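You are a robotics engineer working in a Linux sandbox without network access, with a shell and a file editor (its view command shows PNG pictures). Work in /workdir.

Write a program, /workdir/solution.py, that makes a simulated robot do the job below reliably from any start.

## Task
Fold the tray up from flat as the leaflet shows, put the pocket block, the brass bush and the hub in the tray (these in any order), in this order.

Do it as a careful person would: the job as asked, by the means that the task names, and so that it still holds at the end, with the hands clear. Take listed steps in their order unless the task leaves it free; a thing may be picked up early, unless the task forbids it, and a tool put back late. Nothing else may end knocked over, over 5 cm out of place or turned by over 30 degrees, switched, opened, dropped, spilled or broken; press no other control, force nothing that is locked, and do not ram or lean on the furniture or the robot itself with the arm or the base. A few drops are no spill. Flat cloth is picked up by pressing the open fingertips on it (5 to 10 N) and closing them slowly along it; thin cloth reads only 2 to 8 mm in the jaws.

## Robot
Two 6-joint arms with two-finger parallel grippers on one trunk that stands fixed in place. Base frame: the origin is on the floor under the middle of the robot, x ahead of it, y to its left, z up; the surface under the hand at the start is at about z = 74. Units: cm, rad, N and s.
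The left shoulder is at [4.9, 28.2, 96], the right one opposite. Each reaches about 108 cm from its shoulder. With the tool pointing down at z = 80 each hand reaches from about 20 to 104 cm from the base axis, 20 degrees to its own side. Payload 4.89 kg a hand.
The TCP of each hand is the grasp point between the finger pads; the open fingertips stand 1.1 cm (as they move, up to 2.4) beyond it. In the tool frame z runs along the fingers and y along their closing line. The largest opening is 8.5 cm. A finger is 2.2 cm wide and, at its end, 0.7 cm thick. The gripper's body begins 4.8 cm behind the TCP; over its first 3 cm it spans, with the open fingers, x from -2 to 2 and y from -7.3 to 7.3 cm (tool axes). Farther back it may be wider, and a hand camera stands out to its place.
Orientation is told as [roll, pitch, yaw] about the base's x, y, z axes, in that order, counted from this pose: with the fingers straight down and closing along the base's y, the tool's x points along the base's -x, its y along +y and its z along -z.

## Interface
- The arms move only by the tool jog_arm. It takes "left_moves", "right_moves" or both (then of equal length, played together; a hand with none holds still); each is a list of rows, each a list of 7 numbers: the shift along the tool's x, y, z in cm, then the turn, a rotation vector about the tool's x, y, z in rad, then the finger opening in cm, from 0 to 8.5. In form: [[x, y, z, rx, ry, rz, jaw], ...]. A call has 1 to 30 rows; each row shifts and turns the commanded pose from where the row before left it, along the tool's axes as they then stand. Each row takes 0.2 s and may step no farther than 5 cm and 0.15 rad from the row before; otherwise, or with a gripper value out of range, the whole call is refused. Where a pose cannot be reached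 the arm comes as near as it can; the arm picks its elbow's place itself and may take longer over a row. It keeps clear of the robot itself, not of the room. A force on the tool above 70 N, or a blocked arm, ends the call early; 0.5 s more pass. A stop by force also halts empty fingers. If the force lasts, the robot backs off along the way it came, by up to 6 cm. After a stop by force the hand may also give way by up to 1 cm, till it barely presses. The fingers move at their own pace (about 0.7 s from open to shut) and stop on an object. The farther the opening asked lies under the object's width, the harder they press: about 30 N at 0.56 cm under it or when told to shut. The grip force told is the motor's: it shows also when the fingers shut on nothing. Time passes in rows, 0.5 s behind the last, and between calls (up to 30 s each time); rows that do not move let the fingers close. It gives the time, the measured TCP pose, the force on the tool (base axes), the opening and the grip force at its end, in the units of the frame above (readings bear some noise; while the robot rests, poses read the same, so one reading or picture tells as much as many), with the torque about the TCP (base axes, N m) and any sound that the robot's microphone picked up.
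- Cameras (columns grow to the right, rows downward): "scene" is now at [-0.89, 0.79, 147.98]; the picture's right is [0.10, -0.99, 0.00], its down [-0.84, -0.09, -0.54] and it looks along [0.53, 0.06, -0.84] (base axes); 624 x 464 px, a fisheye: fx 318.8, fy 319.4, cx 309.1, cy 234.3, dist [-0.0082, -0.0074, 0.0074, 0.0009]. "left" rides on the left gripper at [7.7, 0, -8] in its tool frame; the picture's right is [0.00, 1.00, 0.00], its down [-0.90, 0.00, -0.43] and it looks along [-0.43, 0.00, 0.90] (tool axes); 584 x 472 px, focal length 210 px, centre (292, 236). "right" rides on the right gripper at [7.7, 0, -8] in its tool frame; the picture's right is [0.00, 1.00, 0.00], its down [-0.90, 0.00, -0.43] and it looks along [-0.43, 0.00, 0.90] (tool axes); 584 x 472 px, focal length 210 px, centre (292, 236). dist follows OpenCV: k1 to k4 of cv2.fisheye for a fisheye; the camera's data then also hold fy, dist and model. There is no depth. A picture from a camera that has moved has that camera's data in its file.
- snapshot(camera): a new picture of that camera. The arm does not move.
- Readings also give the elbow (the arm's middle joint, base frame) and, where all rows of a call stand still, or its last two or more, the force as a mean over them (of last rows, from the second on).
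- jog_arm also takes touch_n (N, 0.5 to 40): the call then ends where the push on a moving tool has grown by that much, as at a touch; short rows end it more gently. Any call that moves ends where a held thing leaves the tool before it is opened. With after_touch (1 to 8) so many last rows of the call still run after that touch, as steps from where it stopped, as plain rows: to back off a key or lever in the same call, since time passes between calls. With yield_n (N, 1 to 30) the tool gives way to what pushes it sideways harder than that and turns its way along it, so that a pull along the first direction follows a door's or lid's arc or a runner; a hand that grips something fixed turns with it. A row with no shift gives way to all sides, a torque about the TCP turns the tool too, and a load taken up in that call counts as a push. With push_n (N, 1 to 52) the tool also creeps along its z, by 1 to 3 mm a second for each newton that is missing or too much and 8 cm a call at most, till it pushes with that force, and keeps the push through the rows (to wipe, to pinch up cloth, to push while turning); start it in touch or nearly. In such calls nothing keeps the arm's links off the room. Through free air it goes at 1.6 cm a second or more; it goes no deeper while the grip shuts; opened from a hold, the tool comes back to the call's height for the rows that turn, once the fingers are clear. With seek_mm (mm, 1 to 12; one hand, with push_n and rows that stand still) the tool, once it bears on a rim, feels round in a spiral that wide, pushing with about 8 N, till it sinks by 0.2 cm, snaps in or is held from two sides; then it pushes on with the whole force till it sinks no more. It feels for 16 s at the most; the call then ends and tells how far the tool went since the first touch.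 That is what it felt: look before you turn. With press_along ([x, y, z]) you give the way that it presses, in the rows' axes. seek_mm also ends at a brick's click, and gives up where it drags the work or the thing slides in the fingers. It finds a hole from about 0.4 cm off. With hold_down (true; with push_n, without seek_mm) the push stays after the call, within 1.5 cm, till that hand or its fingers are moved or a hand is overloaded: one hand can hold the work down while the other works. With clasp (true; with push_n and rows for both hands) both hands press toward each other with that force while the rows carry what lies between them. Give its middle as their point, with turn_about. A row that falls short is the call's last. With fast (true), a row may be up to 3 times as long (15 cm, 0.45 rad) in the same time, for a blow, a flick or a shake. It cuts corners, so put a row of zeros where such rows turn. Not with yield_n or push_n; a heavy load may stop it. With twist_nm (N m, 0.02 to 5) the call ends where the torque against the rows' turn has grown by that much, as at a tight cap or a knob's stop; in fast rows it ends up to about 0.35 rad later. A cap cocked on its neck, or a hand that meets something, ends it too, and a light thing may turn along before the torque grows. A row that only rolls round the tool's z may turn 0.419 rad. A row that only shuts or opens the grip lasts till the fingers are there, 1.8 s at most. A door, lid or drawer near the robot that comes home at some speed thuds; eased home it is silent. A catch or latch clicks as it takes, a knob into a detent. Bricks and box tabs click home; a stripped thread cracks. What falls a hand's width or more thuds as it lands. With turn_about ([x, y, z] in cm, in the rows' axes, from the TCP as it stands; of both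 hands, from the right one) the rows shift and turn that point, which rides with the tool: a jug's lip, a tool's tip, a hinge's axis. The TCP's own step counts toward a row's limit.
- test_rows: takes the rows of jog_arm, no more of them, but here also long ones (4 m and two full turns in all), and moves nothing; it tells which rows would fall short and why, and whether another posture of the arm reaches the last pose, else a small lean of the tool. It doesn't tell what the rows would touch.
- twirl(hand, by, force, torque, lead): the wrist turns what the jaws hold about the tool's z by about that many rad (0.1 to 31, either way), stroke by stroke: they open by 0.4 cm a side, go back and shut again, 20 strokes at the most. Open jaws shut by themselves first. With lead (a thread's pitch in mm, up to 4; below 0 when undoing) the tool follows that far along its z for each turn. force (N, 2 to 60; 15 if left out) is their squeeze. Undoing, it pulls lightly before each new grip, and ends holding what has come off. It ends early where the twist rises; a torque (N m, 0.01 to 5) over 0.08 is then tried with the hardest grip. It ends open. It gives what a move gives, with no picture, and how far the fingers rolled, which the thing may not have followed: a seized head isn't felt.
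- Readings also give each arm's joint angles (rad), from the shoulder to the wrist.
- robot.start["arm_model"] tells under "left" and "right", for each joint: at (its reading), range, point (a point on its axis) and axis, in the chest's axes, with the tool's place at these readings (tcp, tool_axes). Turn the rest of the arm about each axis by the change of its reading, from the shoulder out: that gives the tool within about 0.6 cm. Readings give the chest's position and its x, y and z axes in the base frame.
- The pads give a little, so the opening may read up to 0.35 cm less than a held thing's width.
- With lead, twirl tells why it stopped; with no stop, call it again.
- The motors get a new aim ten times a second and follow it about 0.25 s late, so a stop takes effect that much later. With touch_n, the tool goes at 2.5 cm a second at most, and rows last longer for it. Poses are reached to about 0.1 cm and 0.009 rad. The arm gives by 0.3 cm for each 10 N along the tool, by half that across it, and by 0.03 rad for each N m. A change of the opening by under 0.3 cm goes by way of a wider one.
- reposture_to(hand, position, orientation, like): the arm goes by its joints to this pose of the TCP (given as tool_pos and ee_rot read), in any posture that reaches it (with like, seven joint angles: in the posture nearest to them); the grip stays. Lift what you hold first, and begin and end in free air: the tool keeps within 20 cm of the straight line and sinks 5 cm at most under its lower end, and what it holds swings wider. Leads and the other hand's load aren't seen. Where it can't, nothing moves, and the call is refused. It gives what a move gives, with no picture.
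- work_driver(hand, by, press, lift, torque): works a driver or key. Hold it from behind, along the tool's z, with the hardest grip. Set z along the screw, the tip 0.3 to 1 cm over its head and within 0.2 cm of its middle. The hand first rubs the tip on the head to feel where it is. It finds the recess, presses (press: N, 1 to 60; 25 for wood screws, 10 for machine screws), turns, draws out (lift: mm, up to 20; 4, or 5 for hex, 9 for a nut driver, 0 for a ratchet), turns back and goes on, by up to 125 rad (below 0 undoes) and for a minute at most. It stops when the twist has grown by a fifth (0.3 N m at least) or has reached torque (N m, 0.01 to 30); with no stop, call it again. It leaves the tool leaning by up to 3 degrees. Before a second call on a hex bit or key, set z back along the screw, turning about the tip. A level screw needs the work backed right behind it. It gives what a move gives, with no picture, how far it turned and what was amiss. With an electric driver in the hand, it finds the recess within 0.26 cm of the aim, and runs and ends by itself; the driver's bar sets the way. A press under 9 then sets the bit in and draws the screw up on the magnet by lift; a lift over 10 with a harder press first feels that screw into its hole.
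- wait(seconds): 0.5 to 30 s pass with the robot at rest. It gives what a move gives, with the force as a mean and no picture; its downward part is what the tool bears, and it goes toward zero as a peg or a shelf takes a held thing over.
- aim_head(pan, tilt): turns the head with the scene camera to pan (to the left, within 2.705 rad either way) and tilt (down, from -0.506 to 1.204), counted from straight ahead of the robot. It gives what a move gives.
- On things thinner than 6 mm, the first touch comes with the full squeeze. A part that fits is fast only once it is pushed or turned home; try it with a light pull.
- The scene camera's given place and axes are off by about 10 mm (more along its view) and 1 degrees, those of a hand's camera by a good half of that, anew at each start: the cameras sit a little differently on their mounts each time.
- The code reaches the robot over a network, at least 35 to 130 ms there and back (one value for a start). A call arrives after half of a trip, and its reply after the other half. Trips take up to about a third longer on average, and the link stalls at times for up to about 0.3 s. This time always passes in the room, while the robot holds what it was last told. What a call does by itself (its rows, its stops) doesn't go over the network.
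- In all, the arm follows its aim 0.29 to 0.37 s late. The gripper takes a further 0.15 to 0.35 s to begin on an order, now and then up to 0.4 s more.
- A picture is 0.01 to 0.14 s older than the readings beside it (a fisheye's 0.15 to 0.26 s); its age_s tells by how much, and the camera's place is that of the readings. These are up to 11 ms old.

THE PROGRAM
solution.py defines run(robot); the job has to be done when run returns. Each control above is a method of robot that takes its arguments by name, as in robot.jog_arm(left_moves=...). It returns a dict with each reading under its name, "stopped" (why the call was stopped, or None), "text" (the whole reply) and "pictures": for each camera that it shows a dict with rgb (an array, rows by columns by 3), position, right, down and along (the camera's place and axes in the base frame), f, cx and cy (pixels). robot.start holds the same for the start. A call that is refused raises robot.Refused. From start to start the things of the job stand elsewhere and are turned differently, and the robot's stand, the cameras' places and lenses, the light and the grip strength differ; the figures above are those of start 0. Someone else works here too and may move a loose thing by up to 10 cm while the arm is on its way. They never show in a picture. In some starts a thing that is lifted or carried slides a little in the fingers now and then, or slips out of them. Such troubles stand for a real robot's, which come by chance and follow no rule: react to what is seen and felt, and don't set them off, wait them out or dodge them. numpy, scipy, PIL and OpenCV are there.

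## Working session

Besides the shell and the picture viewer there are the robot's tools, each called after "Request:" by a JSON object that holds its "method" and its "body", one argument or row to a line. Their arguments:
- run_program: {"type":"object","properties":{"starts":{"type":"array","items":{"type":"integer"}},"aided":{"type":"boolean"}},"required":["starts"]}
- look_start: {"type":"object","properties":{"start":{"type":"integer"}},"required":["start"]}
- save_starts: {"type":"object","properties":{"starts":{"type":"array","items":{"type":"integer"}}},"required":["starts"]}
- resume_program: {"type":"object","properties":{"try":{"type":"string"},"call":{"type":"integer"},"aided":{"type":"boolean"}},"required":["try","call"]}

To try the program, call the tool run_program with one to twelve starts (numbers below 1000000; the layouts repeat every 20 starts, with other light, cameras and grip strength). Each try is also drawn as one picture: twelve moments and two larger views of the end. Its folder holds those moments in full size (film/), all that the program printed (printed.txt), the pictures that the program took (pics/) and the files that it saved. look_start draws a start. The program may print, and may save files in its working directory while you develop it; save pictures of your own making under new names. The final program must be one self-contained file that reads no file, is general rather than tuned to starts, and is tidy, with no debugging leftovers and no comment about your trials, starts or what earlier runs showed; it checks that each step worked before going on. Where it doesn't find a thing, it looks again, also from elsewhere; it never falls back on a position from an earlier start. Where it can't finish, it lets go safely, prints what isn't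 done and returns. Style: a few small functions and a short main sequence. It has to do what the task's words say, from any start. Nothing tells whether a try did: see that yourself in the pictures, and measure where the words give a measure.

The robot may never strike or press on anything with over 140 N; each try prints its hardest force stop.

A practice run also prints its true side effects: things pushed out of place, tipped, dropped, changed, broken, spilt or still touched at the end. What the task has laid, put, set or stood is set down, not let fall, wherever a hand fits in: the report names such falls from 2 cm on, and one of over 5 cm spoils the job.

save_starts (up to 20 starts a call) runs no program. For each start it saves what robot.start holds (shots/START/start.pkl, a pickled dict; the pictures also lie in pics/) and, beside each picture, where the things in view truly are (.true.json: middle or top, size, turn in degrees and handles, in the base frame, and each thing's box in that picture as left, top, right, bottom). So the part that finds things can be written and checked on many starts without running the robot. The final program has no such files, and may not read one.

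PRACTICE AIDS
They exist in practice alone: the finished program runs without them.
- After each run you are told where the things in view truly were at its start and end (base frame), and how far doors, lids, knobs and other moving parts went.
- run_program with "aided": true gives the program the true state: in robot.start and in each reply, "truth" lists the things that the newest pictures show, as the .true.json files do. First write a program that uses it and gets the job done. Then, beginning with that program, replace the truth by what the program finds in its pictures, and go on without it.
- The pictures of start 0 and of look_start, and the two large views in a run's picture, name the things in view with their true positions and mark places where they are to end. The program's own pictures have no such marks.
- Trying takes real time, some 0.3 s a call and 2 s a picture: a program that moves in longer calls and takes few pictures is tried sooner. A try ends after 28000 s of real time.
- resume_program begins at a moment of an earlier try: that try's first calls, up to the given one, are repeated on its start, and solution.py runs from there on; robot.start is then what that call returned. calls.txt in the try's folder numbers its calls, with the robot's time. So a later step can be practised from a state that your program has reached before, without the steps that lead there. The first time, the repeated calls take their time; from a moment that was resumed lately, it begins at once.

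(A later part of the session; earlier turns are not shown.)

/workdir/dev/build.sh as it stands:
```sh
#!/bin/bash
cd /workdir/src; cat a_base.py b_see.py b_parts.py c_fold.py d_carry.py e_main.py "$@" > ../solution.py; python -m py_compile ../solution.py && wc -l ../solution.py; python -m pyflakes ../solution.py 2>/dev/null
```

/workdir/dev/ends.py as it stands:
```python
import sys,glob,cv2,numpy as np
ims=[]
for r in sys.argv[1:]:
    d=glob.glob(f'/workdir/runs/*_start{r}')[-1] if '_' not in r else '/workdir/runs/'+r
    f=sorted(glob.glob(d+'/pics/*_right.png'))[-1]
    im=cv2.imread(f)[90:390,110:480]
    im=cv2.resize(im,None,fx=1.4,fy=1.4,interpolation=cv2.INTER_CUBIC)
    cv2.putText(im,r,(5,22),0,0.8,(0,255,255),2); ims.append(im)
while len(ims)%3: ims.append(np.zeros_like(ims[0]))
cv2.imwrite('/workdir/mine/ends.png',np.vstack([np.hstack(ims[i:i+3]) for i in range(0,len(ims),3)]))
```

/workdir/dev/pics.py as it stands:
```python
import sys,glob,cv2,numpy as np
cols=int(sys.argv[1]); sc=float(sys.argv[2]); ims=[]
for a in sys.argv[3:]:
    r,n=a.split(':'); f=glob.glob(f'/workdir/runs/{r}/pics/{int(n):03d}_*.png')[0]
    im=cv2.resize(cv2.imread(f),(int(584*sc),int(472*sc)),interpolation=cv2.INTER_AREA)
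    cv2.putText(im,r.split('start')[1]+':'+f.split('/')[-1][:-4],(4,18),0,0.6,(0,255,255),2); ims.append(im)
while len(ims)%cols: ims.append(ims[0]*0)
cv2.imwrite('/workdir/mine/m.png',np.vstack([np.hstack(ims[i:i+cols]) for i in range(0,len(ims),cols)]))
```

Request:
{"method": "run_program", "body": {
  "starts": [122,125],
  "aided": true
}}

```text
start 122: the program ran to its end; ended at 665 s after 317 calls; force stops 0; side effects: none; picture: runs/059_start122/film.png
truly, at the start (base frame, cm): tray middle [58.9, 5.1, 74.1], turned -115.0 degrees; pocket block middle [59.9, 41.1, 75.1], turned 36.0 degrees; tray inside top [59.3, 5.0, 74.3], turned -115.0 degrees; brass bush middle [66.8, -32.1, 75.6], turned 154.0 degrees; hub middle [67.7, -23.1, 75.3], turned 56.0 degrees; tray left inner wall middle [67.0, 22.5, 74.1], turned to 0.0 degrees (shut 90.0, open 0.0); tray left wall top middle [65.8, 19.9, 74.1], turned to 0.0 degrees (shut 90.0, open 0.0); tray left outer wall middle [64.6, 17.3, 74.1], turned to 0.0 degrees (shut 90.0, open 0.0); tray left back ear middle [72.3, 13.5, 74.1], turned to 0.0 degrees (shut 90.0, open 0.0); tray right inner wall middle [50.8, -12.2, 74.1], turned to 0.0 degrees (shut 90.0, open 0.0); tray right back ear middle [61.1, -10.4, 74.1], turned to 0.0 degrees (shut 90.0, open 0.0); tray left front ear middle [56.7, 20.7, 74.1], turned to 0.0 degrees (shut 90.0, open 0.0); tray right wall top middle [52.0, -9.6, 74.1], turned to 0.0 degrees (shut 90.0, open 0.0); tray right outer wall middle [53.2, -7.0, 74.1], turned to 0.0 degrees (shut 90.0, open 0.0); stapler arm middle [99.5, 32.9, 78.1], turned to -0.0 degrees (shut 0.0, open 9.0); duct tape middle [84.0, 53.0, 76.4], turned -90.0 degrees
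truly, at the end (base frame, cm): tray middle [58.6, 5.2, 74.1], turned -115.0 degrees; pocket block middle [60.7, 8.9, 75.4], turned -25.0 degrees; tray inside top [59.0, 5.0, 74.3], turned -115.0 degrees; brass bush middle [59.6, -0.1, 75.9], turned 153.0 degrees; hub middle [54.9, 2.1, 75.6], turned 52.0 degrees; tray right wall top middle [54.2, -4.4, 79.2], turned to 90.6 degrees (shut 90.0, open 0.0); tray right back ear middle [57.5, -5.9, 76.8], turned to 89.5 degrees (shut 90.0, open 0.0); tray right outer wall middle [54.1, -4.7, 76.7], turned to 89.4 degrees (shut 90.0, open 0.0); tray right inner wall middle [54.4, -4.0, 76.7], turned to 88.6 degrees (shut 90.0, open 0.0); tray left wall top middle [63.0, 14.8, 79.3], turned to 88.2 degrees (shut 90.0, open 0.0); tray right front ear middle [51.0, -2.9, 76.6], turned to 89.5 degrees (shut 90.0, open 0.0); tray left outer wall middle [63.1, 15.1, 76.7], turned to 89.4 degrees (shut 90.0, open 0.0); tray left inner wall middle [62.9, 14.4, 76.8], turned to 91.0 degrees (shut 90.0, open 0.0); tray left back ear middle [66.3, 13.2, 76.8], turned to 89.5 degrees (shut 90.0, open 0.0); tray front wall middle [53.0, 7.8, 76.7], turned to 88.3 degrees (shut 90.0, open 0.0); duct tape middle [84.0, 53.0, 76.4], turned -90.0 degrees
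truly, parts that move: tray left inner wall turns from 90 (shut) to 0 (open) degrees: 0 at the start, 0 to 109.4 on the way, 91 at the end; tray left wall top turns from 90 (shut) to 0 (open) degrees: 0 at the start, -0.1 to 98.6 on the way, 88.2 at the end; tray left outer wall turns from 90 (shut) to 0 (open) degrees: 0 at the start, -0.1 to 90.5 on the way, 89.4 at the end; tray left back ear turns from 90 (shut) to 0 (open) degrees: 0 at the start, -0.7 to 152.9 on the way, 89.5 at the end; tray right inner wall turns from 90 (shut) to 0 (open) degrees: 0 at the start, 0 to 109.1 on the way, 88.6 at the end; tray right back ear turns from 90 (shut) to 0 (open) degrees: 0 at the start, -0.7 to 151.8 on the way, 89.5 at the end; tray left front ear turns from 90 (shut) to 0 (open) degrees: 0 at the start, 0 to 152.3 on the way, 89.5 at the end; tray right wall top turns from 90 (shut) to 0 (open) degrees: 0 at the start, 0 to 98.8 on the way, 90.6 at the end
put the hub in the tray: stopped in row 6 (right hand): the held thing left the tool; the commanded pose is now the measured one
The tray is folded and filled.

start 125: the program ran to its end; ended at 641 s after 304 calls; force stops 0; side effects: none; picture: runs/059_start125/film.png
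truly, at the start (base frame, cm): tray middle [66.0, -9.9, 74.1], turned -123.0 degrees; pocket block middle [83.4, 14.9, 75.1], turned 101.0 degrees; tray inside top [66.4, -10.1, 74.3], turned -123.0 degrees; brass bush middle [61.9, -41.4, 75.6], turned -86.0 degrees; hub middle [70.4, -34.2, 75.3], turned 157.0 degrees; tray left front ear middle [66.1, 5.9, 74.1], turned to 0.0 degrees (shut 90.0, open 0.0); tray right inner wall middle [55.6, -25.9, 74.1], turned to 0.0 degrees (shut 90.0, open 0.0); tray front wall middle [58.7, -5.1, 74.1], turned to 0.0 degrees (shut 90.0, open 0.0); tray right back ear middle [66.0, -25.6, 74.1], turned to 0.0 degrees (shut 90.0, open 0.0); tray right wall top middle [57.2, -23.5, 74.1], turned to 0.0 degrees (shut 90.0, open 0.0); tray right outer wall middle [58.7, -21.1, 74.1], turned to 0.0 degrees (shut 90.0, open 0.0); tray left outer wall middle [73.4, 1.3, 74.1], turned to 0.0 degrees (shut 90.0, open 0.0); tray left wall top middle [74.9, 3.8, 74.1], turned to 0.0 degrees (shut 90.0, open 0.0); tray left inner wall middle [76.5, 6.1, 74.1], turned to 0.0 degrees (shut 90.0, open 0.0); tray right front ear middle [51.7, -16.3, 74.1], turned to 0.0 degrees (shut 90.0, open 0.0); tray left back ear middle [80.4, -3.5, 74.1], turned to 0.0 degrees (shut 90.0, open 0.0)
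truly, at the end (base frame, cm): tray middle [65.6, -10.1, 74.1], turned -124.0 degrees; pocket block middle [67.7, -6.4, 75.4], turned 146.0 degrees; tray inside top [66.0, -10.3, 74.3], turned -124.0 degrees; brass bush middle [65.8, -15.5, 75.9], turned -86.0 degrees; hub middle [61.5, -12.2, 75.6], turned 157.0 degrees; tray right wall top middle [59.8, -18.8, 79.2], turned to 91.9 degrees (shut 90.0, open 0.0); tray right back ear middle [62.7, -20.7, 76.6], turned to 89.5 degrees (shut 90.0, open 0.0); tray right outer wall middle [59.6, -19.1, 76.7], turned to 89.4 degrees (shut 90.0, open 0.0); tray right inner wall middle [60.0, -18.5, 76.7], turned to 87.3 degrees (shut 90.0, open 0.0); tray right front ear middle [56.9, -16.9, 76.6], turned to 89.5 degrees (shut 90.0, open 0.0); tray left front ear middle [68.5, 0.6, 76.6], turned to 89.5 degrees (shut 90.0, open 0.0); tray left wall top middle [71.5, -1.3, 79.3], turned to 87.3 degrees (shut 90.0, open 0.0); tray front wall middle [60.5, -6.6, 76.7], turned to 89.0 degrees (shut 90.0, open 0.0); tray left outer wall middle [71.6, -1.0, 76.7], turned to 89.4 degrees (shut 90.0, open 0.0); tray left inner wall middle [71.2, -1.6, 76.8], turned to 91.9 degrees (shut 90.0, open 0.0); tray left back ear middle [74.3, -3.2, 76.6], turned to 89.5 degrees (shut 90.0, open 0.0)
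truly, parts that move: tray left front ear turns from 90 (shut) to 0 (open) degrees: 0 at the start, 0 to 152.3 on the way, 89.5 at the end; tray right inner wall turns from 90 (shut) to 0 (open) degrees: 0 at the start, 0 to 99.7 on the way, 87.3 at the end; tray front wall turns from 90 (shut) to 0 (open) degrees: 0 at the start, 0 to 131.1 on the way, 89 at the end; tray right back ear turns from 90 (shut) to 0 (open) degrees: 0 at the start, -1.4 to 152.4 on the way, 89.5 at the end; tray right wall top turns from 90 (shut) to 0 (open) degrees: 0 at the start, 0 to 99.5 on the way, 91.9 at the end; tray right outer wall turns from 90 (shut) to 0 (open) degrees: 0 at the start, -0.2 to 90.6 on the way, 89.4 at the end; tray left outer wall turns from 90 (shut) to 0 (open) degrees: 0 at the start, -0.1 to 90.5 on the way, 89.4 at the end; tray left wall top turns from 90 (shut) to 0 (open) degrees: 0 at the start, -0.3 to 99.1 on the way, 87.3 at the end
The tray is folded and filled.
```

```bash
cd /workdir; dev/build.sh; md5sum solution.py; for s in 122 125; do echo == $s; d=$(ls -d runs/*_start$s | tail -1); cat $d/printed.txt; grep -E "pick_up |set_down |let_go|STOP.*left the tool.*|PART" $d/trace.txt | awk '$1>240' | grep -v "hover" | cut -c1-230 | head -70; done
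```

```text
1249 ../solution.py
e2fa3afa8491215bbd08da759b74d1de  solution.py
== 122
put the hub in the tray: stopped in row 6 (right hand): the held thing left the tool; the commanded pose is now the measured one
The tray is folded and filled.
244 PART pocket block True fits 0.96 59.8 41.0 err -0.08 -0.12 yaw -0 z 75.1 tilt 0
246 PART pocket block True fits 0.95 59.9 41.0 err -0.05 -0.08 yaw -1 z 75.1 tilt 0
248 PART pocket block True fits 0.95 59.8 41.1 err -0.07 -0.02 yaw -0 z 75.1 tilt 0
249 540s stow/carry/pick_up |L c -14.09 33.10 6.45 t -14.11 33.14 6.45 F 0 -0 -0 w 6.82/0  
251 546s stow/carry/pick_up |L c -14.11 33.15 0.50 t -14.05 33.12 0.46 F -0 -1 0 w 4.79/41  
252 548s stow/carry/pick_up |L c -14.09 33.10 8.00 t -13.99 33.05 7.97 F 0 -1 -1 w 4.79/42  
255 552s stow/carry/set_down |L c 0.00 4.30 8.30 t 0.09 4.31 8.36 F -0 1 -2 w 4.79/42  
259 563s stow/carry/set_down |L c 0.21 4.20 12.10 t 0.29 4.34 12.02 F -0 -0 1 w 6.47/0  
261 PART pocket block True fits 0.96 60.7 8.9 err 0.04 -0.05 yaw 0 z 75.4 tilt 0
261 PART hub False fits  67.4 -23.1 err -0.26 0.03 yaw 45 z 75.3 tilt 0
261 PART brass bush True fits 0.85 66.6 -32.2 err -0.20 -0.11 yaw -48 z 75.6 tilt 0
264 PART hub True fits 0.95 0.93 67.6 -23.2 err -0.09 -0.05 yaw 42 z 75.3 tilt 0
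266 PART hub True fits 0.95 0.93 67.6 -23.2 err -0.12 -0.06 yaw -66 z 75.3 tilt 0
267 574s stow/carry/pick_up |R c 19.99 -21.93 7.54 t 19.91 -22.04 7.59 F 0 0 -0 w 7.37/0  
269 579s stow/carry/pick_up |R c 19.91 -22.05 1.26 t 19.85 -22.06 1.26 F 1 -0 0 w 2.99/42  
270 582s stow/carry/pick_up |R c 19.99 -21.93 8.66 t 19.92 -21.94 8.66 F 1 -0 0 w 0.01/33 STOP stopped in row 6 (right hand): the held thing left the tool; the commanded pose is now the measured one 
271 583s let_go/rise |R c 19.92 -21.94 12.00 t 19.84 -22.01 12.02 F -0 0 0 w 0.01/34  
277 PART hub True fits 0.95 0.92 67.7 -23.4 err -0.05 -0.10 yaw -77 z 75.3 tilt 0
279 PART hub True fits 0.95 0.93 67.6 -23.3 err -0.10 0.01 yaw -63 z 75.3 tilt 0
280 595s stow/carry/pick_up |R c 20.13 -21.99 7.57 t 20.03 -21.97 7.58 F -0 -0 -0 w 7.44/0  
282 601s stow/carry/pick_up |R c 20.03 -21.97 1.22 t 20.15 -21.90 1.21 F 0 -0 0 w 2.92/42  
283 603s stow/carry/pick_up |R c 20.13 -21.99 8.70 t 20.12 -22.06 8.67 F 0 -1 -2 w 2.92/42  
286 608s stow/carry/set_down |R c -2.20 -4.30 9.00 t -2.22 -4.33 9.10 F 1 0 -2 w 2.92/42  
290 618s stow/carry/set_down |R c -2.17 -4.25 12.70 t -2.16 -4.42 12.57 F -1 1 -1 w 4.57/0  
292 PART pocket block True fits 0.96 60.6 8.9 err -0.06 -0.04 yaw 0 z 75.4 tilt 0
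292 PART hub True fits 0.95 0.95 54.8 2.1 err -0.08 -0.01 yaw 85 z 75.6 tilt 0
292 PART brass bush True fits 0.77 66.6 -32.2 err -0.22 -0.06 yaw -45 z 75.6 tilt 0
295 PART brass bush True fits 0.92 66.7 -32.2 err -0.06 -0.10 yaw 1 z 75.6 tilt 0
297 PART brass bush True fits 0.92 66.8 -32.1 err -0.05 -0.01 yaw 3 z 75.6 tilt 0
298 627s stow/carry/pick_up |R c 23.09 -30.29 6.71 t 23.11 -30.38 6.75 F -0 1 0 w 5.84/0  
300 633s stow/carry/pick_up |R c 23.11 -30.39 0.83 t 23.10 -30.37 0.63 F -1 -0 -0 w 3.00/42  
301 635s stow/carry/pick_up |R c 23.09 -30.29 8.30 t 23.00 -30.27 8.21 F 1 -0 -2 w 3.00/42  
304 642s stow/carry/set_down |R c 3.10 -4.30 8.60 t 3.04 -4.31 8.66 F -1 -0 -1 w 3.00/42  
308 652s stow/carry/set_down |R c 3.05 -4.29 12.09 t 2.93 -4.42 12.01 F 0 0 -0 w 4.58/0  
310 PART pocket block True fits 0.96 60.6 8.9 err -0.06 -0.04 yaw 0 z 75.4 tilt 0
310 PART hub True fits 0.94 0.94 54.8 2.1 err -0.10 -0.02 yaw -87 z 75.6 tilt 0
310 PART brass bush True fits 0.81 59.5 -0.4 err -0.12 -0.33 yaw -28 z 75.9 tilt 0
316 PART pocket block True fits 0.97 60.7 8.9 err 0.00 -0.01 yaw 0 z 75.4 tilt 0
316 PART hub True fits 0.94 0.94 54.8 2.1 err -0.05 0.00 yaw 79 z 75.6 tilt 0
316 PART brass bush True fits 0.80 59.5 -0.2 err -0.06 -0.14 yaw -28 z 75.9 tilt 0
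== 125
The tray is folded and filled.
246 PART pocket block True fits 0.95 83.4 15.0 err 0.00 0.05 yaw -0 z 75.1 tilt 0
248 PART pocket block True fits 0.96 83.4 14.9 err 0.00 0.04 yaw -0 z 75.1 tilt 0
249 542s stow/carry/pick_up |L c 1.06 30.67 6.45 t 0.99 30.70 6.61 F -1 0 -0 w 6.81/0  
251 548s stow/carry/pick_up |L c 0.99 30.70 0.66 t 1.00 30.58 0.69 F 1 -1 -1 w 4.82/27  
252 550s stow/carry/pick_up |L c 1.06 30.67 8.00 t 1.21 30.62 8.07 F -1 1 -2 w 4.82/27  
255 554s stow/carry/set_down |L c -0.00 4.30 8.30 t -0.03 4.25 8.32 F 0 1 -1 w 4.82/27  
259 564s stow/carry/set_down |L c -0.22 4.25 12.34 t -0.20 4.36 12.35 F -0 1 0 w 6.51/0  
261 PART pocket block True fits 0.94 67.7 -6.3 err 0.04 0.07 yaw -1 z 75.4 tilt 0
261 PART hub False fits  70.4 -34.0 err -0.02 0.24 yaw -65 z 75.3 tilt 0
261 PART brass bush True fits 0.84 62.0 -41.3 err 0.08 0.11 yaw -3 z 75.6 tilt 0
264 PART hub True fits 0.95 0.93 70.4 -34.1 err -0.02 0.13 yaw -26 z 75.3 tilt 0
266 PART hub True fits 0.96 0.94 70.4 -34.1 err -0.02 0.08 yaw -20 z 75.3 tilt 0
267 574s stow/carry/pick_up |R c 17.23 -17.45 7.57 t 17.40 -17.52 7.65 F -0 -1 -1 w 7.46/0  
269 580s stow/carry/pick_up |R c 17.39 -17.52 1.28 t 17.43 -17.57 1.20 F -0 1 0 w 2.94/27  
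270 582s stow/carry/pick_up |R c 17.23 -17.45 8.70 t 17.33 -17.53 8.56 F 0 -1 -1 w 2.94/27  
273 586s stow/carry/set_down |R c -2.20 -4.30 9.00 t -2.17 -4.30 8.99 F -1 -0 -1 w 2.94/27  
277 596s stow/carry/set_down |R c -2.17 -4.19 12.65 t -2.38 -4.10 12.84 F -0 -1 -0 w 4.52/0  
279 PART pocket block True fits 0.96 67.8 -6.3 err 0.06 0.12 yaw 1 z 75.4 tilt 0
279 PART hub True fits 0.94 0.94 61.3 -12.1 err -0.21 0.08 yaw -7 z 75.6 tilt 0
279 PART brass bush True fits 0.85 62.0 -41.1 err 0.05 0.30 yaw -5 z 75.6 tilt 0
282 PART brass bush True fits 0.94 61.9 -41.4 err 0.03 -0.00 yaw 46 z 75.6 tilt 0
284 PART brass bush True fits 0.93 62.0 -41.4 err 0.08 -0.01 yaw 46 z 75.6 tilt 0
285 604s stow/carry/pick_up |R c 14.31 -28.23 6.70 t 14.33 -28.29 6.65 F -1 -1 0 w 5.80/0  
287 610s stow/carry/pick_up |R c 14.33 -28.29 0.74 t 14.34 -28.20 0.78 F 0 0 1 w 2.97/27  
288 611s stow/carry/pick_up |R c 14.31 -28.23 8.30 t 14.29 -27.94 8.28 F -1 1 -1 w 2.97/27  
291 617s stow/carry/set_down |R c 3.10 -4.30 8.60 t 3.12 -4.42 8.59 F -0 0 -1 w 2.97/26  
295 627s stow/carry/set_down |R c 3.24 -4.44 12.22 t 3.20 -4.36 12.36 F 0 -1 -0 w 4.62/0  
297 PART pocket block True fits 0.95 67.8 -6.3 err 0.12 0.10 yaw 0 z 75.4 tilt 0
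297 PART hub True fits 0.94 0.94 61.3 -12.1 err -0.17 0.08 yaw -9 z 75.6 tilt 0
297 PART brass bush True fits 0.80 65.9 -15.6 err 0.10 -0.15 yaw 20 z 75.9 tilt 0
303 PART pocket block True fits 0.95 67.8 -6.3 err 0.05 0.11 yaw 0 z 75.4 tilt 0
303 PART hub True fits 0.94 0.94 61.4 -12.1 err -0.09 0.07 yaw -81 z 75.6 tilt 0
303 PART brass bush True fits 0.79 66.1 -15.6 err 0.27 -0.14 yaw 21 z 75.9 tilt 0
```

Request:
{"method": "run_program", "body": {
  "starts": [127,128,129,130,131,132]
}}

```text
start 127: the program ran to its end; ended at 633 s after 318 calls; force stops 0; side effects: none; picture: runs/060_start127/film.png
truly, at the start (base frame, cm): tray middle [42.3, 0.5, 74.1], turned -112.0 degrees; pocket block middle [49.9, 28.8, 75.1], turned -177.0 degrees; tray inside top [42.7, 0.4, 74.3], turned -112.0 degrees; brass bush middle [47.1, -43.9, 75.6], turned 144.0 degrees; hub middle [59.5, -35.1, 75.3], turned 20.0 degrees; tray left back ear middle [55.3, 9.5, 74.1], turned to 0.0 degrees (shut 90.0, open 0.0); tray left wall top middle [48.5, 15.6, 74.1], turned to 0.0 degrees (shut 90.0, open 0.0); tray left outer wall middle [47.4, 12.9, 74.1], turned to 0.0 degrees (shut 90.0, open 0.0); tray left inner wall middle [49.6, 18.2, 74.1], turned to 0.0 degrees (shut 90.0, open 0.0); tray leaflet middle [68.3, -5.1, 87.3], turned -100.0 degrees; tray left front ear middle [39.4, 16.0, 74.1], turned to 0.0 degrees (shut 90.0, open 0.0); tray back wall middle [50.4, -2.8, 74.1], turned to 0.0 degrees (shut 90.0, open 0.0); tray front wall middle [34.3, 3.8, 74.1], turned to 0.0 degrees (shut 90.0, open 0.0); tray right back ear middle [45.3, -14.9, 74.1], turned to 0.0 degrees (shut 90.0, open 0.0); tray right outer wall middle [37.3, -11.9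, 74.1], turned to 0.0 degrees (shut 90.0, open 0.0); tray right front ear middle [29.4, -8.5, 74.1], turned to 0.0 degrees (shut 90.0, open 0.0)
truly, at the end (base frame, cm): tray middle [41.9, 0.1, 74.1], turned -113.0 degrees; pocket block middle [43.6, 4.0, 75.4], turned 157.0 degrees; tray inside top [42.3, -0.1, 74.3], turned -113.0 degrees; brass bush middle [43.0, -5.2, 75.9], turned 143.0 degrees; hub middle [38.2, -2.8, 75.6], turned 20.0 degrees; tray left wall top middle [46.1, 9.8, 79.2], turned to 89.0 degrees (shut 90.0, open 0.0); tray right back ear middle [40.9, -10.9, 76.6], turned to 89.5 degrees (shut 90.0, open 0.0); tray left outer wall middle [46.2, 10.1, 76.7], turned to 89.4 degrees (shut 90.0, open 0.0); tray right wall top middle [37.7, -9.6, 79.2], turned to 92.9 degrees (shut 90.0, open 0.0); tray left inner wall middle [45.9, 9.4, 76.7], turned to 90.2 degrees (shut 90.0, open 0.0); tray right outer wall middle [37.6, -9.9, 76.7], turned to 89.4 degrees (shut 90.0, open 0.0); tray right inner wall middle [37.9, -9.2, 76.7], turned to 86.3 degrees (shut 90.0, open 0.0); duct tape middle [79.0, 48.0, 76.4], turned -90.0 degrees; tray right front ear middle [34.5, -8.2, 76.6], turned to 89.5 degrees (shut 90.0, open 0.0); tray leaflet middle [68.3, -5.1, 87.3], turned -100.0 degrees; tray back wall middle [47.6, -2.4, 76.7], turned to 88.8 degrees (shut 90.0, open 0.0)
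truly, parts that move: tray left back ear turns from 90 (shut) to 0 (open) degrees: 0 at the start, -1.3 to 147.9 on the way, 89.5 at the end; tray left wall top turns from 90 (shut) to 0 (open) degrees: 0 at the start, 0 to 99 on the way, 89 at the end; tray left outer wall turns from 90 (shut) to 0 (open) degrees: 0 at the start, -0.2 to 90.5 on the way, 89.4 at the end; tray left inner wall turns from 90 (shut) to 0 (open) degrees: 0 at the start, 0 to 109.2 on the way, 90.2 at the end; tray left front ear turns from 90 (shut) to 0 (open) degrees: 0 at the start, -2.1 to 150.1 on the way, 89.5 at the end; tray back wall turns from 90 (shut) to 0 (open) degrees: 0 at the start, 0 to 134.9 on the way, 88.8 at the end; tray front wall turns from 90 (shut) to 0 (open) degrees: 0 at the start, 0 to 135.3 on the way, 89.1 at the end; tray right back ear turns from 90 (shut) to 0 (open) degrees: 0 at the start, -1.3 to 150.5 on the way, 89.5 at the end
put the pocket block in the tray: the fingers missed the pocket block
The tray is folded and filled.

start 128: the program ran to its end; ended at 757 s after 355 calls; force stops 0; side effects: none; picture: runs/060_start128/film.png
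truly, at the start (base frame, cm): tray middle [52.4, 10.8, 74.1], turned 132.0 degrees; pocket block middle [52.6, 39.0, 75.1], turned -135.0 degrees; tray inside top [52.1, 10.5, 74.3], turned 132.0 degrees; brass bush middle [61.4, -29.1, 75.6], turned -129.0 degrees; hub middle [55.6, -19.4, 75.3], turned 159.0 degrees; tray right front ear middle [50.0, 26.3, 74.1], turned to 0.0 degrees (shut 90.0, open 0.0); tray front wall middle [58.9, 16.6, 74.1], turned to 0.0 degrees (shut 90.0, open 0.0); tray right outer wall middle [43.5, 20.8, 74.1], turned to 0.0 degrees (shut 90.0, open 0.0); tray right wall top middle [41.5, 22.9, 74.1], turned to 0.0 degrees (shut 90.0, open 0.0); tray right inner wall middle [39.7, 25.0, 74.1], turned to 0.0 degrees (shut 90.0, open 0.0); tray left front ear middle [67.6, 6.6, 74.1], turned to 0.0 degrees (shut 90.0, open 0.0); tray right back ear middle [37.2, 14.9, 74.1], turned to 0.0 degrees (shut 90.0, open 0.0); tray back wall middle [45.9, 5.0, 74.1], turned to 0.0 degrees (shut 90.0, open 0.0); tray leaflet middle [83.5, 13.7, 87.3], turned -86.0 degrees; tray left outer wall middle [61.3, 0.8, 74.1], turned to 0.0 degrees (shut 90.0, open 0.0); tray left wall top middle [63.2, -1.4, 74.1], turned to 0.0 degrees (shut 90.0, open 0.0)
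truly, at the end (base frame, cm): tray middle [51.9, 10.4, 74.1], turned 133.0 degrees; pocket block middle [48.5, 13.6, 75.4], turned -137.0 degrees; tray inside top [51.6, 10.1, 74.3], turned 133.0 degrees; brass bush middle [57.3, 8.8, 75.9], turned -141.0 degrees; hub middle [53.4, 5.5, 75.6], turned 159.0 degrees; tray left back ear middle [56.4, 0.2, 76.7], turned to 89.5 degrees (shut 90.0, open 0.0); tray right wall top middle [44.8, 18.1, 79.2], turned to 92.2 degrees (shut 90.0, open 0.0); tray left wall top middle [59.0, 2.6, 79.2], turned to 91.2 degrees (shut 90.0, open 0.0); tray right outer wall middle [44.6, 18.4, 76.7], turned to 89.4 degrees (shut 90.0, open 0.0); tray right inner wall middle [45.1, 17.9, 76.7], turned to 87.0 degrees (shut 90.0, open 0.0); tray left outer wall middle [59.2, 2.4, 76.7], turned to 89.4 degrees (shut 90.0, open 0.0); tray left inner wall middle [58.8, 2.9, 76.7], turned to 88.0 degrees (shut 90.0, open 0.0); tray back wall middle [47.3, 6.2, 76.7], turned to 87.8 degrees (shut 90.0, open 0.0); tray front wall middle [56.5, 14.6, 76.7], turned to 87.6 degrees (shut 90.0, open 0.0); tray left front ear middle [61.6, 5.0, 76.7], turned to 89.5 degrees (shut 90.0, open 0.0); duct tape middle [84.0, 63.0, 76.4], turned -90.0 degrees
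truly, parts that move: tray right front ear turns from 90 (shut) to 0 (open) degrees: 0 at the start, 0 to 153.5 on the way, 89.5 at the end; tray front wall turns from 90 (shut) to 0 (open) degrees: 0 at the start, 0 to 133.4 on the way, 87.6 at the end; tray right outer wall turns from 90 (shut) to 0 (open) degrees: 0 at the start, -0.2 to 90.5 on the way, 89.4 at the end; tray right wall top turns from 90 (shut) to 0 (open) degrees: 0 at the start, 0 to 99.5 on the way, 92.2 at the end; tray right inner wall turns from 90 (shut) to 0 (open) degrees: 0 at the start, 0 to 103.2 on the way, 87 at the end; tray left front ear turns from 90 (shut) to 0 (open) degrees: 0 at the start, -0.1 to 151.2 on the way, 89.5 at the end; tray right back ear turns from 90 (shut) to 0 (open) degrees: 0 at the start, -2.9 to 151.5 on the way, 89.5 at the end; tray back wall turns from 90 (shut) to 0 (open) degrees: 0 at the start, 0 to 135.8 on the way, 87.8 at the end
put the brass bush in the tray: the brass bush did not come to rest where it should
The tray is folded and filled.

start 129: the program ran to its end; ended at 663 s after 321 calls; force stops 0; side effects: none; picture: runs/060_start129/film.png
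truly, at the start (base frame, cm): tray middle [59.4, -4.3, 74.1], turned -116.0 degrees; pocket block middle [47.1, 22.7, 75.1], turned 91.0 degrees; tray inside top [59.8, -4.4, 74.3], turned -116.0 degrees; brass bush middle [60.0, -43.4, 75.6], turned -60.0 degrees; hub middle [53.3, -33.5, 75.3], turned 101.0 degrees; tray left front ear middle [57.5, 11.4, 74.1], turned to 0.0 degrees (shut 90.0, open 0.0); tray left outer wall middle [65.3, 7.8, 74.1], turned to 0.0 degrees (shut 90.0, open 0.0); tray left wall top middle [66.6, 10.4, 74.1], turned to 0.0 degrees (shut 90.0, open 0.0); tray front wall middle [51.6, -0.4, 74.1], turned to 0.0 degrees (shut 90.0, open 0.0); tray left inner wall middle [67.9, 12.9, 74.1], turned to 0.0 degrees (shut 90.0, open 0.0); tray left back ear middle [72.9, 3.8, 74.1], turned to 0.0 degrees (shut 90.0, open 0.0); tray back wall middle [67.3, -8.1, 74.1], turned to 0.0 degrees (shut 90.0, open 0.0); tray right front ear middle [45.9, -12.3, 74.1], turned to 0.0 degrees (shut 90.0, open 0.0); tray right outer wall middle [53.5, -16.3, 74.1], turned to 0.0 degrees (shut 90.0, open 0.0); tray right inner wall middle [51.0, -21.4, 74.1], turned to 0.0 degrees (shut 90.0, open 0.0); tray right back ear middle [61.3, -19.9, 74.1], turned to 0.0 degrees (shut 90.0, open 0.0)
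truly, at the end (base frame, cm): tray middle [58.9, -4.5, 74.1], turned -116.0 degrees; pocket block middle [60.8, -0.5, 75.4], turned 154.0 degrees; tray inside top [59.3, -4.6, 74.3], turned -116.0 degrees; brass bush middle [59.7, -9.7, 75.9], turned -66.0 degrees; hub middle [55.5, -7.7, 75.6], turned 101.0 degrees; tray right wall top middle [54.3, -13.9, 79.2], turned to 91.5 degrees (shut 90.0, open 0.0); tray right back ear middle [57.5, -15.5, 76.7], turned to 89.5 degrees (shut 90.0, open 0.0); tray right outer wall middle [54.2, -14.2, 76.7], turned to 89.4 degrees (shut 90.0, open 0.0); tray right inner wall middle [54.5, -13.6, 76.7], turned to 87.7 degrees (shut 90.0, open 0.0); tray left wall top middle [63.5, 5.0, 79.2], turned to 91.0 degrees (shut 90.0, open 0.0); tray right front ear middle [51.2, -12.4, 76.6], turned to 89.5 degrees (shut 90.0, open 0.0); tray left outer wall middle [63.7, 5.3, 76.7], turned to 89.4 degrees (shut 90.0, open 0.0); tray left inner wall middle [63.3, 4.6, 76.7], turned to 88.2 degrees (shut 90.0, open 0.0); tray left back ear middle [66.7, 3.4, 76.7], turned to 89.5 degrees (shut 90.0, open 0.0); tray front wall middle [53.3, -1.8, 76.7], turned to 89.0 degrees (shut 90.0, open 0.0); tray back wall middle [64.6, -7.2, 76.7], turned to 86.6 degrees (shut 90.0, open 0.0)
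truly, parts that move: tray left front ear turns from 90 (shut) to 0 (open) degrees: 0 at the start, 0 to 148 on the way, 89.5 at the end; tray left outer wall turns from 90 (shut) to 0 (open) degrees: 0 at the start, -0.2 to 90.2 on the way, 89.4 at the end; tray left wall top turns from 90 (shut) to 0 (open) degrees: 0 at the start, 0 to 98.7 on the way, 91 at the end; tray front wall turns from 90 (shut) to 0 (open) degrees: 0 at the start, 0 to 133.9 on the way, 89 at the end; tray left inner wall turns from 90 (shut) to 0 (open) degrees: 0 at the start, 0 to 99.5 on the way, 88.2 at the end; tray left back ear turns from 90 (shut) to 0 (open) degrees: 0 at the start, -1.3 to 153 on the way, 89.5 at the end; tray back wall turns from 90 (shut) to 0 (open) degrees: 0 at the start, 0 to 134.9 on the way, 86.6 at the end; tray right front ear turns from 90 (shut) to 0 (open) degrees: 0 at the start, 0 to 151.2 on the way, 89.5 at the end
put the brass bush in the tray: the brass bush slipped out
The tray is folded and filled.

start 130: the program ran to its end; ended at 642 s after 307 calls; force stops 0; side effects: none; picture: runs/060_start130/film.png
truly, at the start (base frame, cm): tray middle [69.3, 9.2, 74.1], turned 121.0 degrees; pocket block middle [78.5, 32.4, 75.1], turned -145.0 degrees; tray inside top [68.9, 9.0, 74.3], turned 121.0 degrees; brass bush middle [64.3, -40.7, 75.6], turned 171.0 degrees; hub middle [54.8, -16.4, 75.3], turned 42.0 degrees; tray right back ear middle [55.1, 16.1, 74.1], turned to 0.0 degrees (shut 90.0, open 0.0); tray right wall top middle [60.9, 23.2, 74.1], turned to 0.0 degrees (shut 90.0, open 0.0); tray right inner wall middle [59.5, 25.6, 74.1], turned to 0.0 degrees (shut 90.0, open 0.0); tray right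 outer wall middle [62.4, 20.7, 74.1], turned to 0.0 degrees (shut 90.0, open 0.0); tray back wall middle [61.8, 4.7, 74.1], turned to 0.0 degrees (shut 90.0, open 0.0); tray left back ear middle [68.7, -6.5, 74.1], turned to 0.0 degrees (shut 90.0, open 0.0); tray right front ear middle [69.9, 24.9, 74.1], turned to 0.0 degrees (shut 90.0, open 0.0); tray front wall middle [76.8, 13.7, 74.1], turned to 0.0 degrees (shut 90.0, open 0.0); tray left inner wall middle [79.1, -7.2, 74.1], turned to 0.0 degrees (shut 90.0, open 0.0); tray left wall top middle [77.6, -4.8, 74.1], turned to 0.0 degrees (shut 90.0, open 0.0); tray left outer wall middle [76.2, -2.3, 74.1], turned to 0.0 degrees (shut 90.0, open 0.0)
truly, at the end (base frame, cm): tray middle [69.2, 8.6, 74.1], turned 121.0 degrees; pocket block middle [67.1, 12.3, 75.4], turned -150.0 degrees; tray inside top [68.9, 8.4, 74.3], turned 121.0 degrees; brass bush middle [74.0, 6.5, 75.9], turned 171.0 degrees; hub middle [69.6, 3.6, 75.6], turned 43.0 degrees; tray right wall top middle [63.8, 17.7, 79.3], turned to 88.7 degrees (shut 90.0, open 0.0); tray right outer wall middle [63.6, 18.0, 76.7], turned to 89.4 degrees (shut 90.0, open 0.0); tray right inner wall middle [64.0, 17.3, 76.8], turned to 90.5 degrees (shut 90.0, open 0.0); tray left back ear middle [71.5, -2.2, 76.8], turned to 89.5 degrees (shut 90.0, open 0.0); tray left wall top middle [74.6, -0.4, 79.2], turned to 90.9 degrees (shut 90.0, open 0.0); tray back wall middle [63.8, 5.4, 76.7], turned to 85.7 degrees (shut 90.0, open 0.0); tray left outer wall middle [74.8, -0.7, 76.7], turned to 89.4 degrees (shut 90.0, open 0.0); tray left inner wall middle [74.4, 0.0, 76.7], turned to 88.3 degrees (shut 90.0, open 0.0); tray left front ear middle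 [77.7, 1.5, 76.8], turned to 89.5 degrees (shut 90.0, open 0.0)
truly, parts that move: tray right back ear turns from 90 (shut) to 0 (open) degrees: 0 at the start, 0 to 152.7 on the way, 89.5 at the end; tray right wall top turns from 90 (shut) to 0 (open) degrees: 0 at the start, -0.1 to 98.5 on the way, 88.7 at the end; tray right inner wall turns from 90 (shut) to 0 (open) degrees: 0 at the start, 0 to 108.6 on the way, 90.5 at the end; tray right outer wall turns from 90 (shut) to 0 (open) degrees: 0 at the start, -0.1 to 90.5 on the way, 89.4 at the end; tray back wall turns from 90 (shut) to 0 (open) degrees: 0 at the start, 0 to 133.5 on the way, 85.7 at the end; tray left back ear turns from 90 (shut) to 0 (open) degrees: 0 at the start, 0 to 151.4 on the way, 89.5 at the end; tray right front ear turns from 90 (shut) to 0 (open) degrees: 0 at the start, 0 to 153.4 on the way, 89.5 at the end; tray front wall turns from 90 (shut) to 0 (open) degrees: 0 at the start, 0 to 131.6 on the way, 85.5 at the end
The tray is folded and filled.

start 131: the program ran to its end; ended at 660 s after 301 calls; force stops 0; side effects: none; picture: runs/060_start131/film.png
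truly, at the start (base frame, cm): tray middle [48.0, -2.9, 74.1], turned 105.0 degrees; pocket block middle [65.2, 29.4, 75.1], turned 28.0 degrees; tray inside top [47.7, -3.0, 74.3], turned 105.0 degrees; brass bush middle [68.8, -19.7, 75.6], turned -12.0 degrees; hub middle [64.7, -27.8, 75.3], turned -60.0 degrees; tray right front ear middle [52.9, 12.1, 74.1], turned to 0.0 degrees (shut 90.0, open 0.0); tray right outer wall middle [44.6, 10.1, 74.1], turned to 0.0 degrees (shut 90.0, open 0.0); tray right wall top middle [43.8, 12.8, 74.1], turned to 0.0 degrees (shut 90.0, open 0.0); tray right inner wall middle [43.1, 15.6, 74.1], turned to 0.0 degrees (shut 90.0, open 0.0); tray front wall middle [56.5, -0.6, 74.1], turned to 0.0 degrees (shut 90.0, open 0.0); tray right back ear middle [36.4, 7.6, 74.1], turned to 0.0 degrees (shut 90.0, open 0.0); tray back wall middle [39.6, -5.1, 74.1], turned to 0.0 degrees (shut 90.0, open 0.0); tray leaflet middle [84.2, -12.3, 87.3], turned -88.0 degrees; tray left inner wall middle [53.0, -21.4, 74.1], turned to 0.0 degrees (shut 90.0, open 0.0); tray left front ear middle [59.7, -13.4, 74.1], turned to 0.0 degrees (shut 90.0, open 0.0); tray left wall top middle [52.3, -18.6, 74.1], turned to 0.0 degrees (shut 90.0, open 0.0)
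truly, at the end (base frame, cm): tray middle [47.7, -3.1, 74.1], turned 105.0 degrees; pocket block middle [46.6, 0.8, 75.4], turned 15.0 degrees; tray inside top [47.3, -3.2, 74.3], turned 105.0 degrees; brass bush middle [51.7, -6.3, 75.9], turned -12.0 degrees; hub middle [46.8, -7.9, 75.6], turned -60.0 degrees; tray left wall top middle [50.5, -13.3, 79.2], turned to 91.8 degrees (shut 90.0, open 0.0); tray right wall top middle [45.0, 7.0, 79.2], turned to 90.5 degrees (shut 90.0, open 0.0); tray left back ear middle [47.1, -14.2, 76.6], turned to 89.5 degrees (shut 90.0, open 0.0); tray left outer wall middle [50.6, -13.6, 76.7], turned to 89.4 degrees (shut 90.0, open 0.0); tray right outer wall middle [44.9, 7.4, 76.7], turned to 89.4 degrees (shut 90.0, open 0.0); tray left inner wall middle [50.4, -12.9, 76.7], turned to 87.4 degrees (shut 90.0, open 0.0); tray right inner wall middle [45.1, 6.7, 76.7], turned to 88.7 degrees (shut 90.0, open 0.0); tray left front ear middle [53.9, -12.3, 76.7], turned to 89.5 degrees (shut 90.0, open 0.0); tray front wall middle [53.8, -1.5, 76.7], turned to 87.4 degrees (shut 90.0, open 0.0); tray back wall middle [41.8, -4.7, 76.7], turned to 89.3 degrees (shut 90.0, open 0.0); duct tape middle [84.0, 53.0, 76.4], turned -90.0 degrees
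truly, parts that move: tray right front ear turns from 90 (shut) to 0 (open) degrees: 0 at the start, -0.1 to 149 on the way, 89.5 at the end; tray right outer wall turns from 90 (shut) to 0 (open) degrees: 0 at the start, -0.2 to 90.5 on the way, 89.4 at the end; tray right wall top turns from 90 (shut) to 0 (open) degrees: 0 at the start, 0 to 99.2 on the way, 90.5 at the end; tray right inner wall turns from 90 (shut) to 0 (open) degrees: 0 at the start, 0 to 108.8 on the way, 88.7 at the end; tray front wall turns from 90 (shut) to 0 (open) degrees: 0 at the start, 0 to 133.9 on the way, 87.4 at the end; tray right back ear turns from 90 (shut) to 0 (open) degrees: 0 at the start, 0 to 151.4 on the way, 89.5 at the end; tray back wall turns from 90 (shut) to 0 (open) degrees: 0 at the start, 0 to 134 on the way, 89.3 at the end; tray left inner wall turns from 90 (shut) to 0 (open) degrees: 0 at the start, 0 to 108.8 on the way, 87.4 at the end
The tray is folded and filled.

start 132: the program ran to its end; ended at 630 s after 302 calls; force stops 0; side effects: none; picture: runs/060_start132/film.png
truly, at the start (base frame, cm): tray middle [51.5, 8.2, 74.1], turned -128.0 degrees; pocket block middle [50.7, 40.1, 75.1], turned 101.0 degrees; tray inside top [51.8, 8.0, 74.3], turned -128.0 degrees; brass bush middle [71.8, -30.7, 75.6], turned -61.0 degrees; hub middle [57.1, -33.4, 75.3], turned -18.0 degrees; tray left inner wall middle [63.4, 23.2, 74.1], turned to 0.0 degrees (shut 90.0, open 0.0); tray left wall top middle [61.6, 21.0, 74.1], turned to 0.0 degrees (shut 90.0, open 0.0); tray leaflet middle [81.0, 13.2, 87.3], turned -95.0 degrees; tray left outer wall middle [59.8, 18.7, 74.1], turned to 0.0 degrees (shut 90.0, open 0.0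); tray left front ear middle [53.0, 23.9, 74.1], turned to 0.0 degrees (shut 90.0, open 0.0); tray left back ear middle [66.4, 13.2, 74.1], turned to 0.0 degrees (shut 90.0, open 0.0); tray front wall middle [44.7, 13.6, 74.1], turned to 0.0 degrees (shut 90.0, open 0.0); tray back wall middle [58.4, 2.8, 74.1], turned to 0.0 degrees (shut 90.0, open 0.0); tray right back ear middle [50.1, -7.5, 74.1], turned to 0.0 degrees (shut 90.0, open 0.0)
truly, at the end (base frame, cm): tray middle [51.7, 8.5, 74.1], turned -129.0 degrees; pocket block middle [54.5, 12.0, 75.4], turned 141.0 degrees; tray inside top [52.1, 8.2, 74.3], turned -129.0 degrees; brass bush middle [51.3, 3.1, 75.9], turned -60.0 degrees; hub middle [47.5, 6.6, 75.6], turned -18.0 degrees; tray left front ear middle [55.5, 19.0, 76.8], turned to 89.5 degrees (shut 90.0, open 0.0); tray right back ear middle [48.0, -2.0, 76.8], turned to 89.5 degrees (shut 90.0, open 0.0); tray right wall top middle [45.2, 0.3, 79.2], turned to 92.8 degrees (shut 90.0, open 0.0); tray left wall top middle [58.3, 16.7, 79.3], turned to 88.5 degrees (shut 90.0, open 0.0); tray right outer wall middle [45.0, 0.0, 76.7], turned to 89.4 degrees (shut 90.0, open 0.0); tray left outer wall middle [58.5, 17.0, 76.7], turned to 89.4 degrees (shut 90.0, open 0.0); tray right inner wall middle [45.4, 0.6, 76.7], turned to 86.4 degrees (shut 90.0, open 0.0); tray left inner wall middle [58.1, 16.4, 76.8], turned to 90.7 degrees (shut 90.0, open 0.0); tray right front ear middle [42.3, 2.5, 76.8], turned to 89.5 degrees (shut 90.0, open 0.0); tray front wall middle [46.8, 12.4, 76.7], turned to 85.8 degrees (shut 90.0, open 0.0); tray back wall middle [56.7, 4.5, 76.7], turned to 85.9 degrees (shut 90.0, open 0.0)
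truly, parts that move: tray left inner wall turns from 90 (shut) to 0 (open) degrees: 0 at the start, 0 to 108.1 on the way, 90.7 at the end; tray left wall top turns from 90 (shut) to 0 (open) degrees: 0 at the start, 0 to 99.2 on the way, 88.5 at the end; tray left outer wall turns from 90 (shut) to 0 (open) degrees: 0 at the start, -0.2 to 90.5 on the way, 89.4 at the end; tray left front ear turns from 90 (shut) to 0 (open) degrees: 0 at the start, -3.9 to 150.4 on the way, 89.5 at the end; tray left back ear turns from 90 (shut) to 0 (open) degrees: 0 at the start, 0 to 150.9 on the way, 89.5 at the end; tray front wall turns from 90 (shut) to 0 (open) degrees: 0 at the start, 0 to 136.4 on the way, 85.8 at the end; tray back wall turns from 90 (shut) to 0 (open) degrees: 0 at the start, 0 to 132.2 on the way, 85.9 at the end; tray right back ear turns from 90 (shut) to 0 (open) degrees: 0 at the start, 0 to 149.5 on the way, 89.5 at the end
The tray is folded and filled.
```

```bash
cd /workdir; md5sum solution.py; python dev/ends.py 127 128 129 130 131 132
```

```text
e2fa3afa8491215bbd08da759b74d1de  solution.py
```

View /workdir/mine/ends.png

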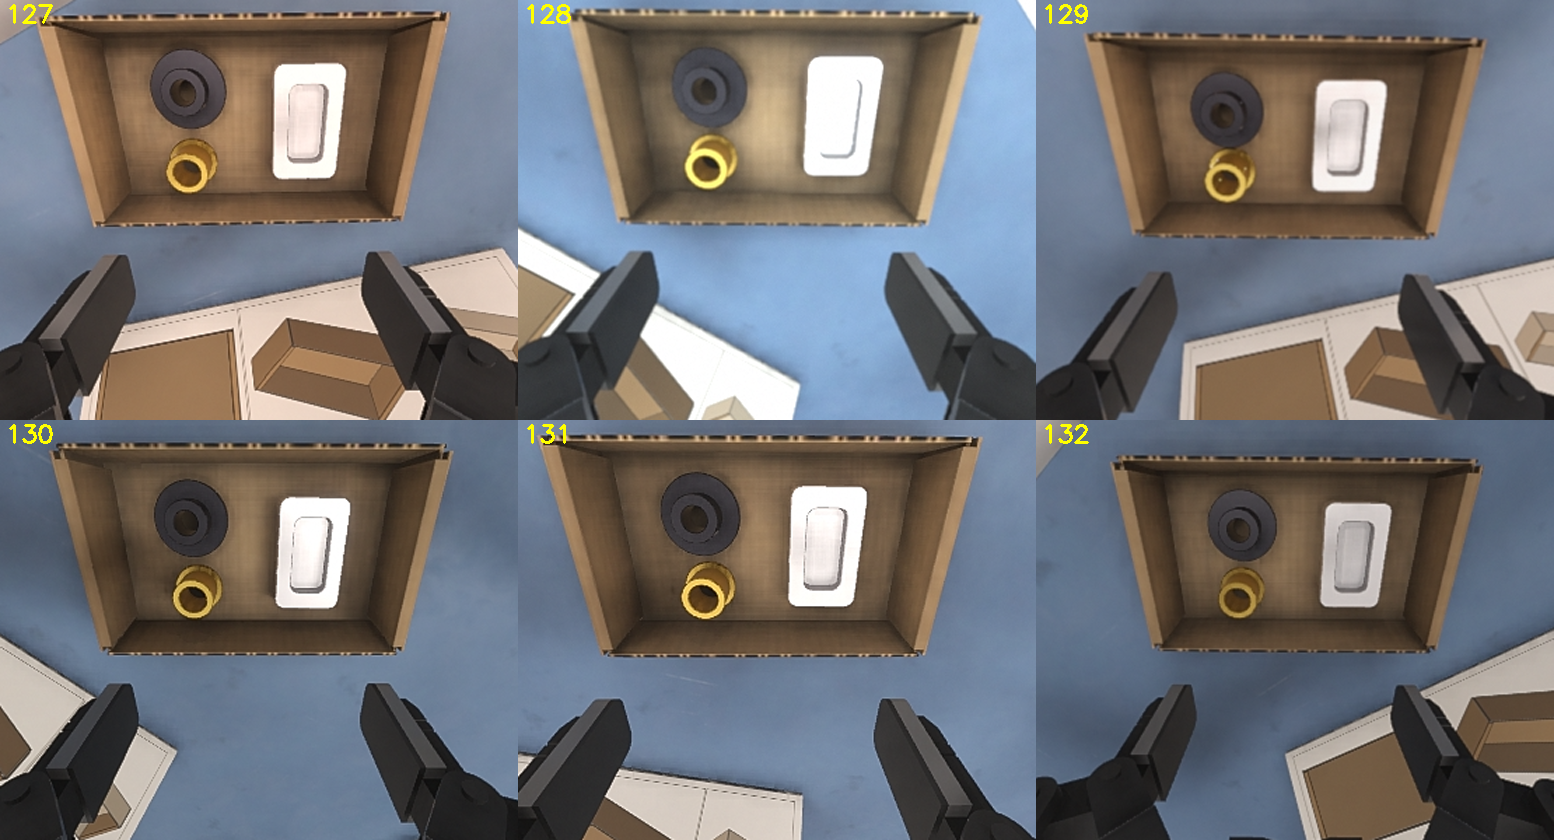

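```bash
cd /workdir; for s in 127 128 129; do echo == $s; ls runs/060_start$s/pics | grep png | tail -30 | tr '\n' ' '; echo; done; sed -n '305,355p' runs/060_start128/calls.txt | awk '{printf "%s:%s:%s ", $1,$2,substr($4,1,4)}'
```

```text
== 127
200_left.png 220_left.png 231_left.png 232_right.png 234_right.png 240_right.png 251_right.png 273_right.png 282_left.png 283_right.png 286_left.png 288_left.png 295_left.png 296_right.png 300_left.png 302_left.png 304_left.png 310_left.png 318_left.png 321_right.png 323_right.png 329_right.png 337_right.png 340_right.png 342_right.png 348_right.png 356_right.png 358_left.png 359_right.png 362_right.png 
== 128
257_right.png 260_right.png 265_right.png 276_right.png 296_right.png 305_left.png 306_right.png 309_left.png 311_left.png 317_left.png 325_left.png 328_right.png 330_right.png 336_right.png 344_right.png 347_right.png 349_right.png 356_right.png 368_left.png 369_right.png 372_right.png 374_right.png 377_right.png 379_right.png 381_right.png 388_right.png 395_right.png 397_left.png 398_right.png 401_right.png 
== 129
187_left.png 198_left.png 224_left.png 235_left.png 236_right.png 238_right.png 244_right.png 255_right.png 275_right.png 284_left.png 285_right.png 288_left.png 290_left.png 296_left.png 304_left.png 307_right.png 309_right.png 316_right.png 323_right.png 326_right.png 328_right.png 338_left.png 339_right.png 342_right.png 344_right.png 350_right.png 358_right.png 360_left.png 361_right.png 364_right.png 
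305:665.6:jog_ 306:668.5:jog_ 307:671.3:jog_ 308:673.3:jog_ 309:676.3:jog_ 310:677.4:jog_ 311:677.5:snap 312:680.3:jog_ 313:683.5:jog_ 314:686.9:jog_ 315:688.0:jog_ 316:691.0:jog_ 317:694.2:jog_ 318:697.6:jog_ 319:699.7:jog_ 320:701.9:jog_ 321:704.6:jog_ 322:704.7:snap 323:704.9:snap 324:708.1:jog_ 325:710.9:jog_ 326:711.0:snap 327:712.4:jog_ 328:712.5:snap 329:714.1:jog_ 330:715.5:jog_ 331:715.6:snap 332:716.9:jog_ 333:717.0:snap 334:718.4:jog_ 335:718.5:snap 336:720.1:jog_ 337:723.1:jog_ 338:725.9:jog_ 339:727.9:jog_ 340:730.5:jog_ 341:730.5:snap 342:733.5:jog_ 343:736.6:jog_ 344:739.9:jog_ 345:742.3:jog_ 346:744.3:jog_ 347:745.6:jog_ 348:745.7:snap 349:748.9:jog_ 350:749.0:snap 351:749.2:snap 352:752.3:jog_ 353:754.1:jog_ 354:754.1:snap 355:757.2:jog_ 
```

```bash
cd /workdir; python dev/pics.py 4 0.66 060_start127:286 060_start127:288 060_start127:300 060_start127:304 060_start128:349 060_start128:356 060_start128:369 060_start128:372 060_start128:374 060_start128:377 060_start128:381 060_start128:388
```

```text
(no output)
```

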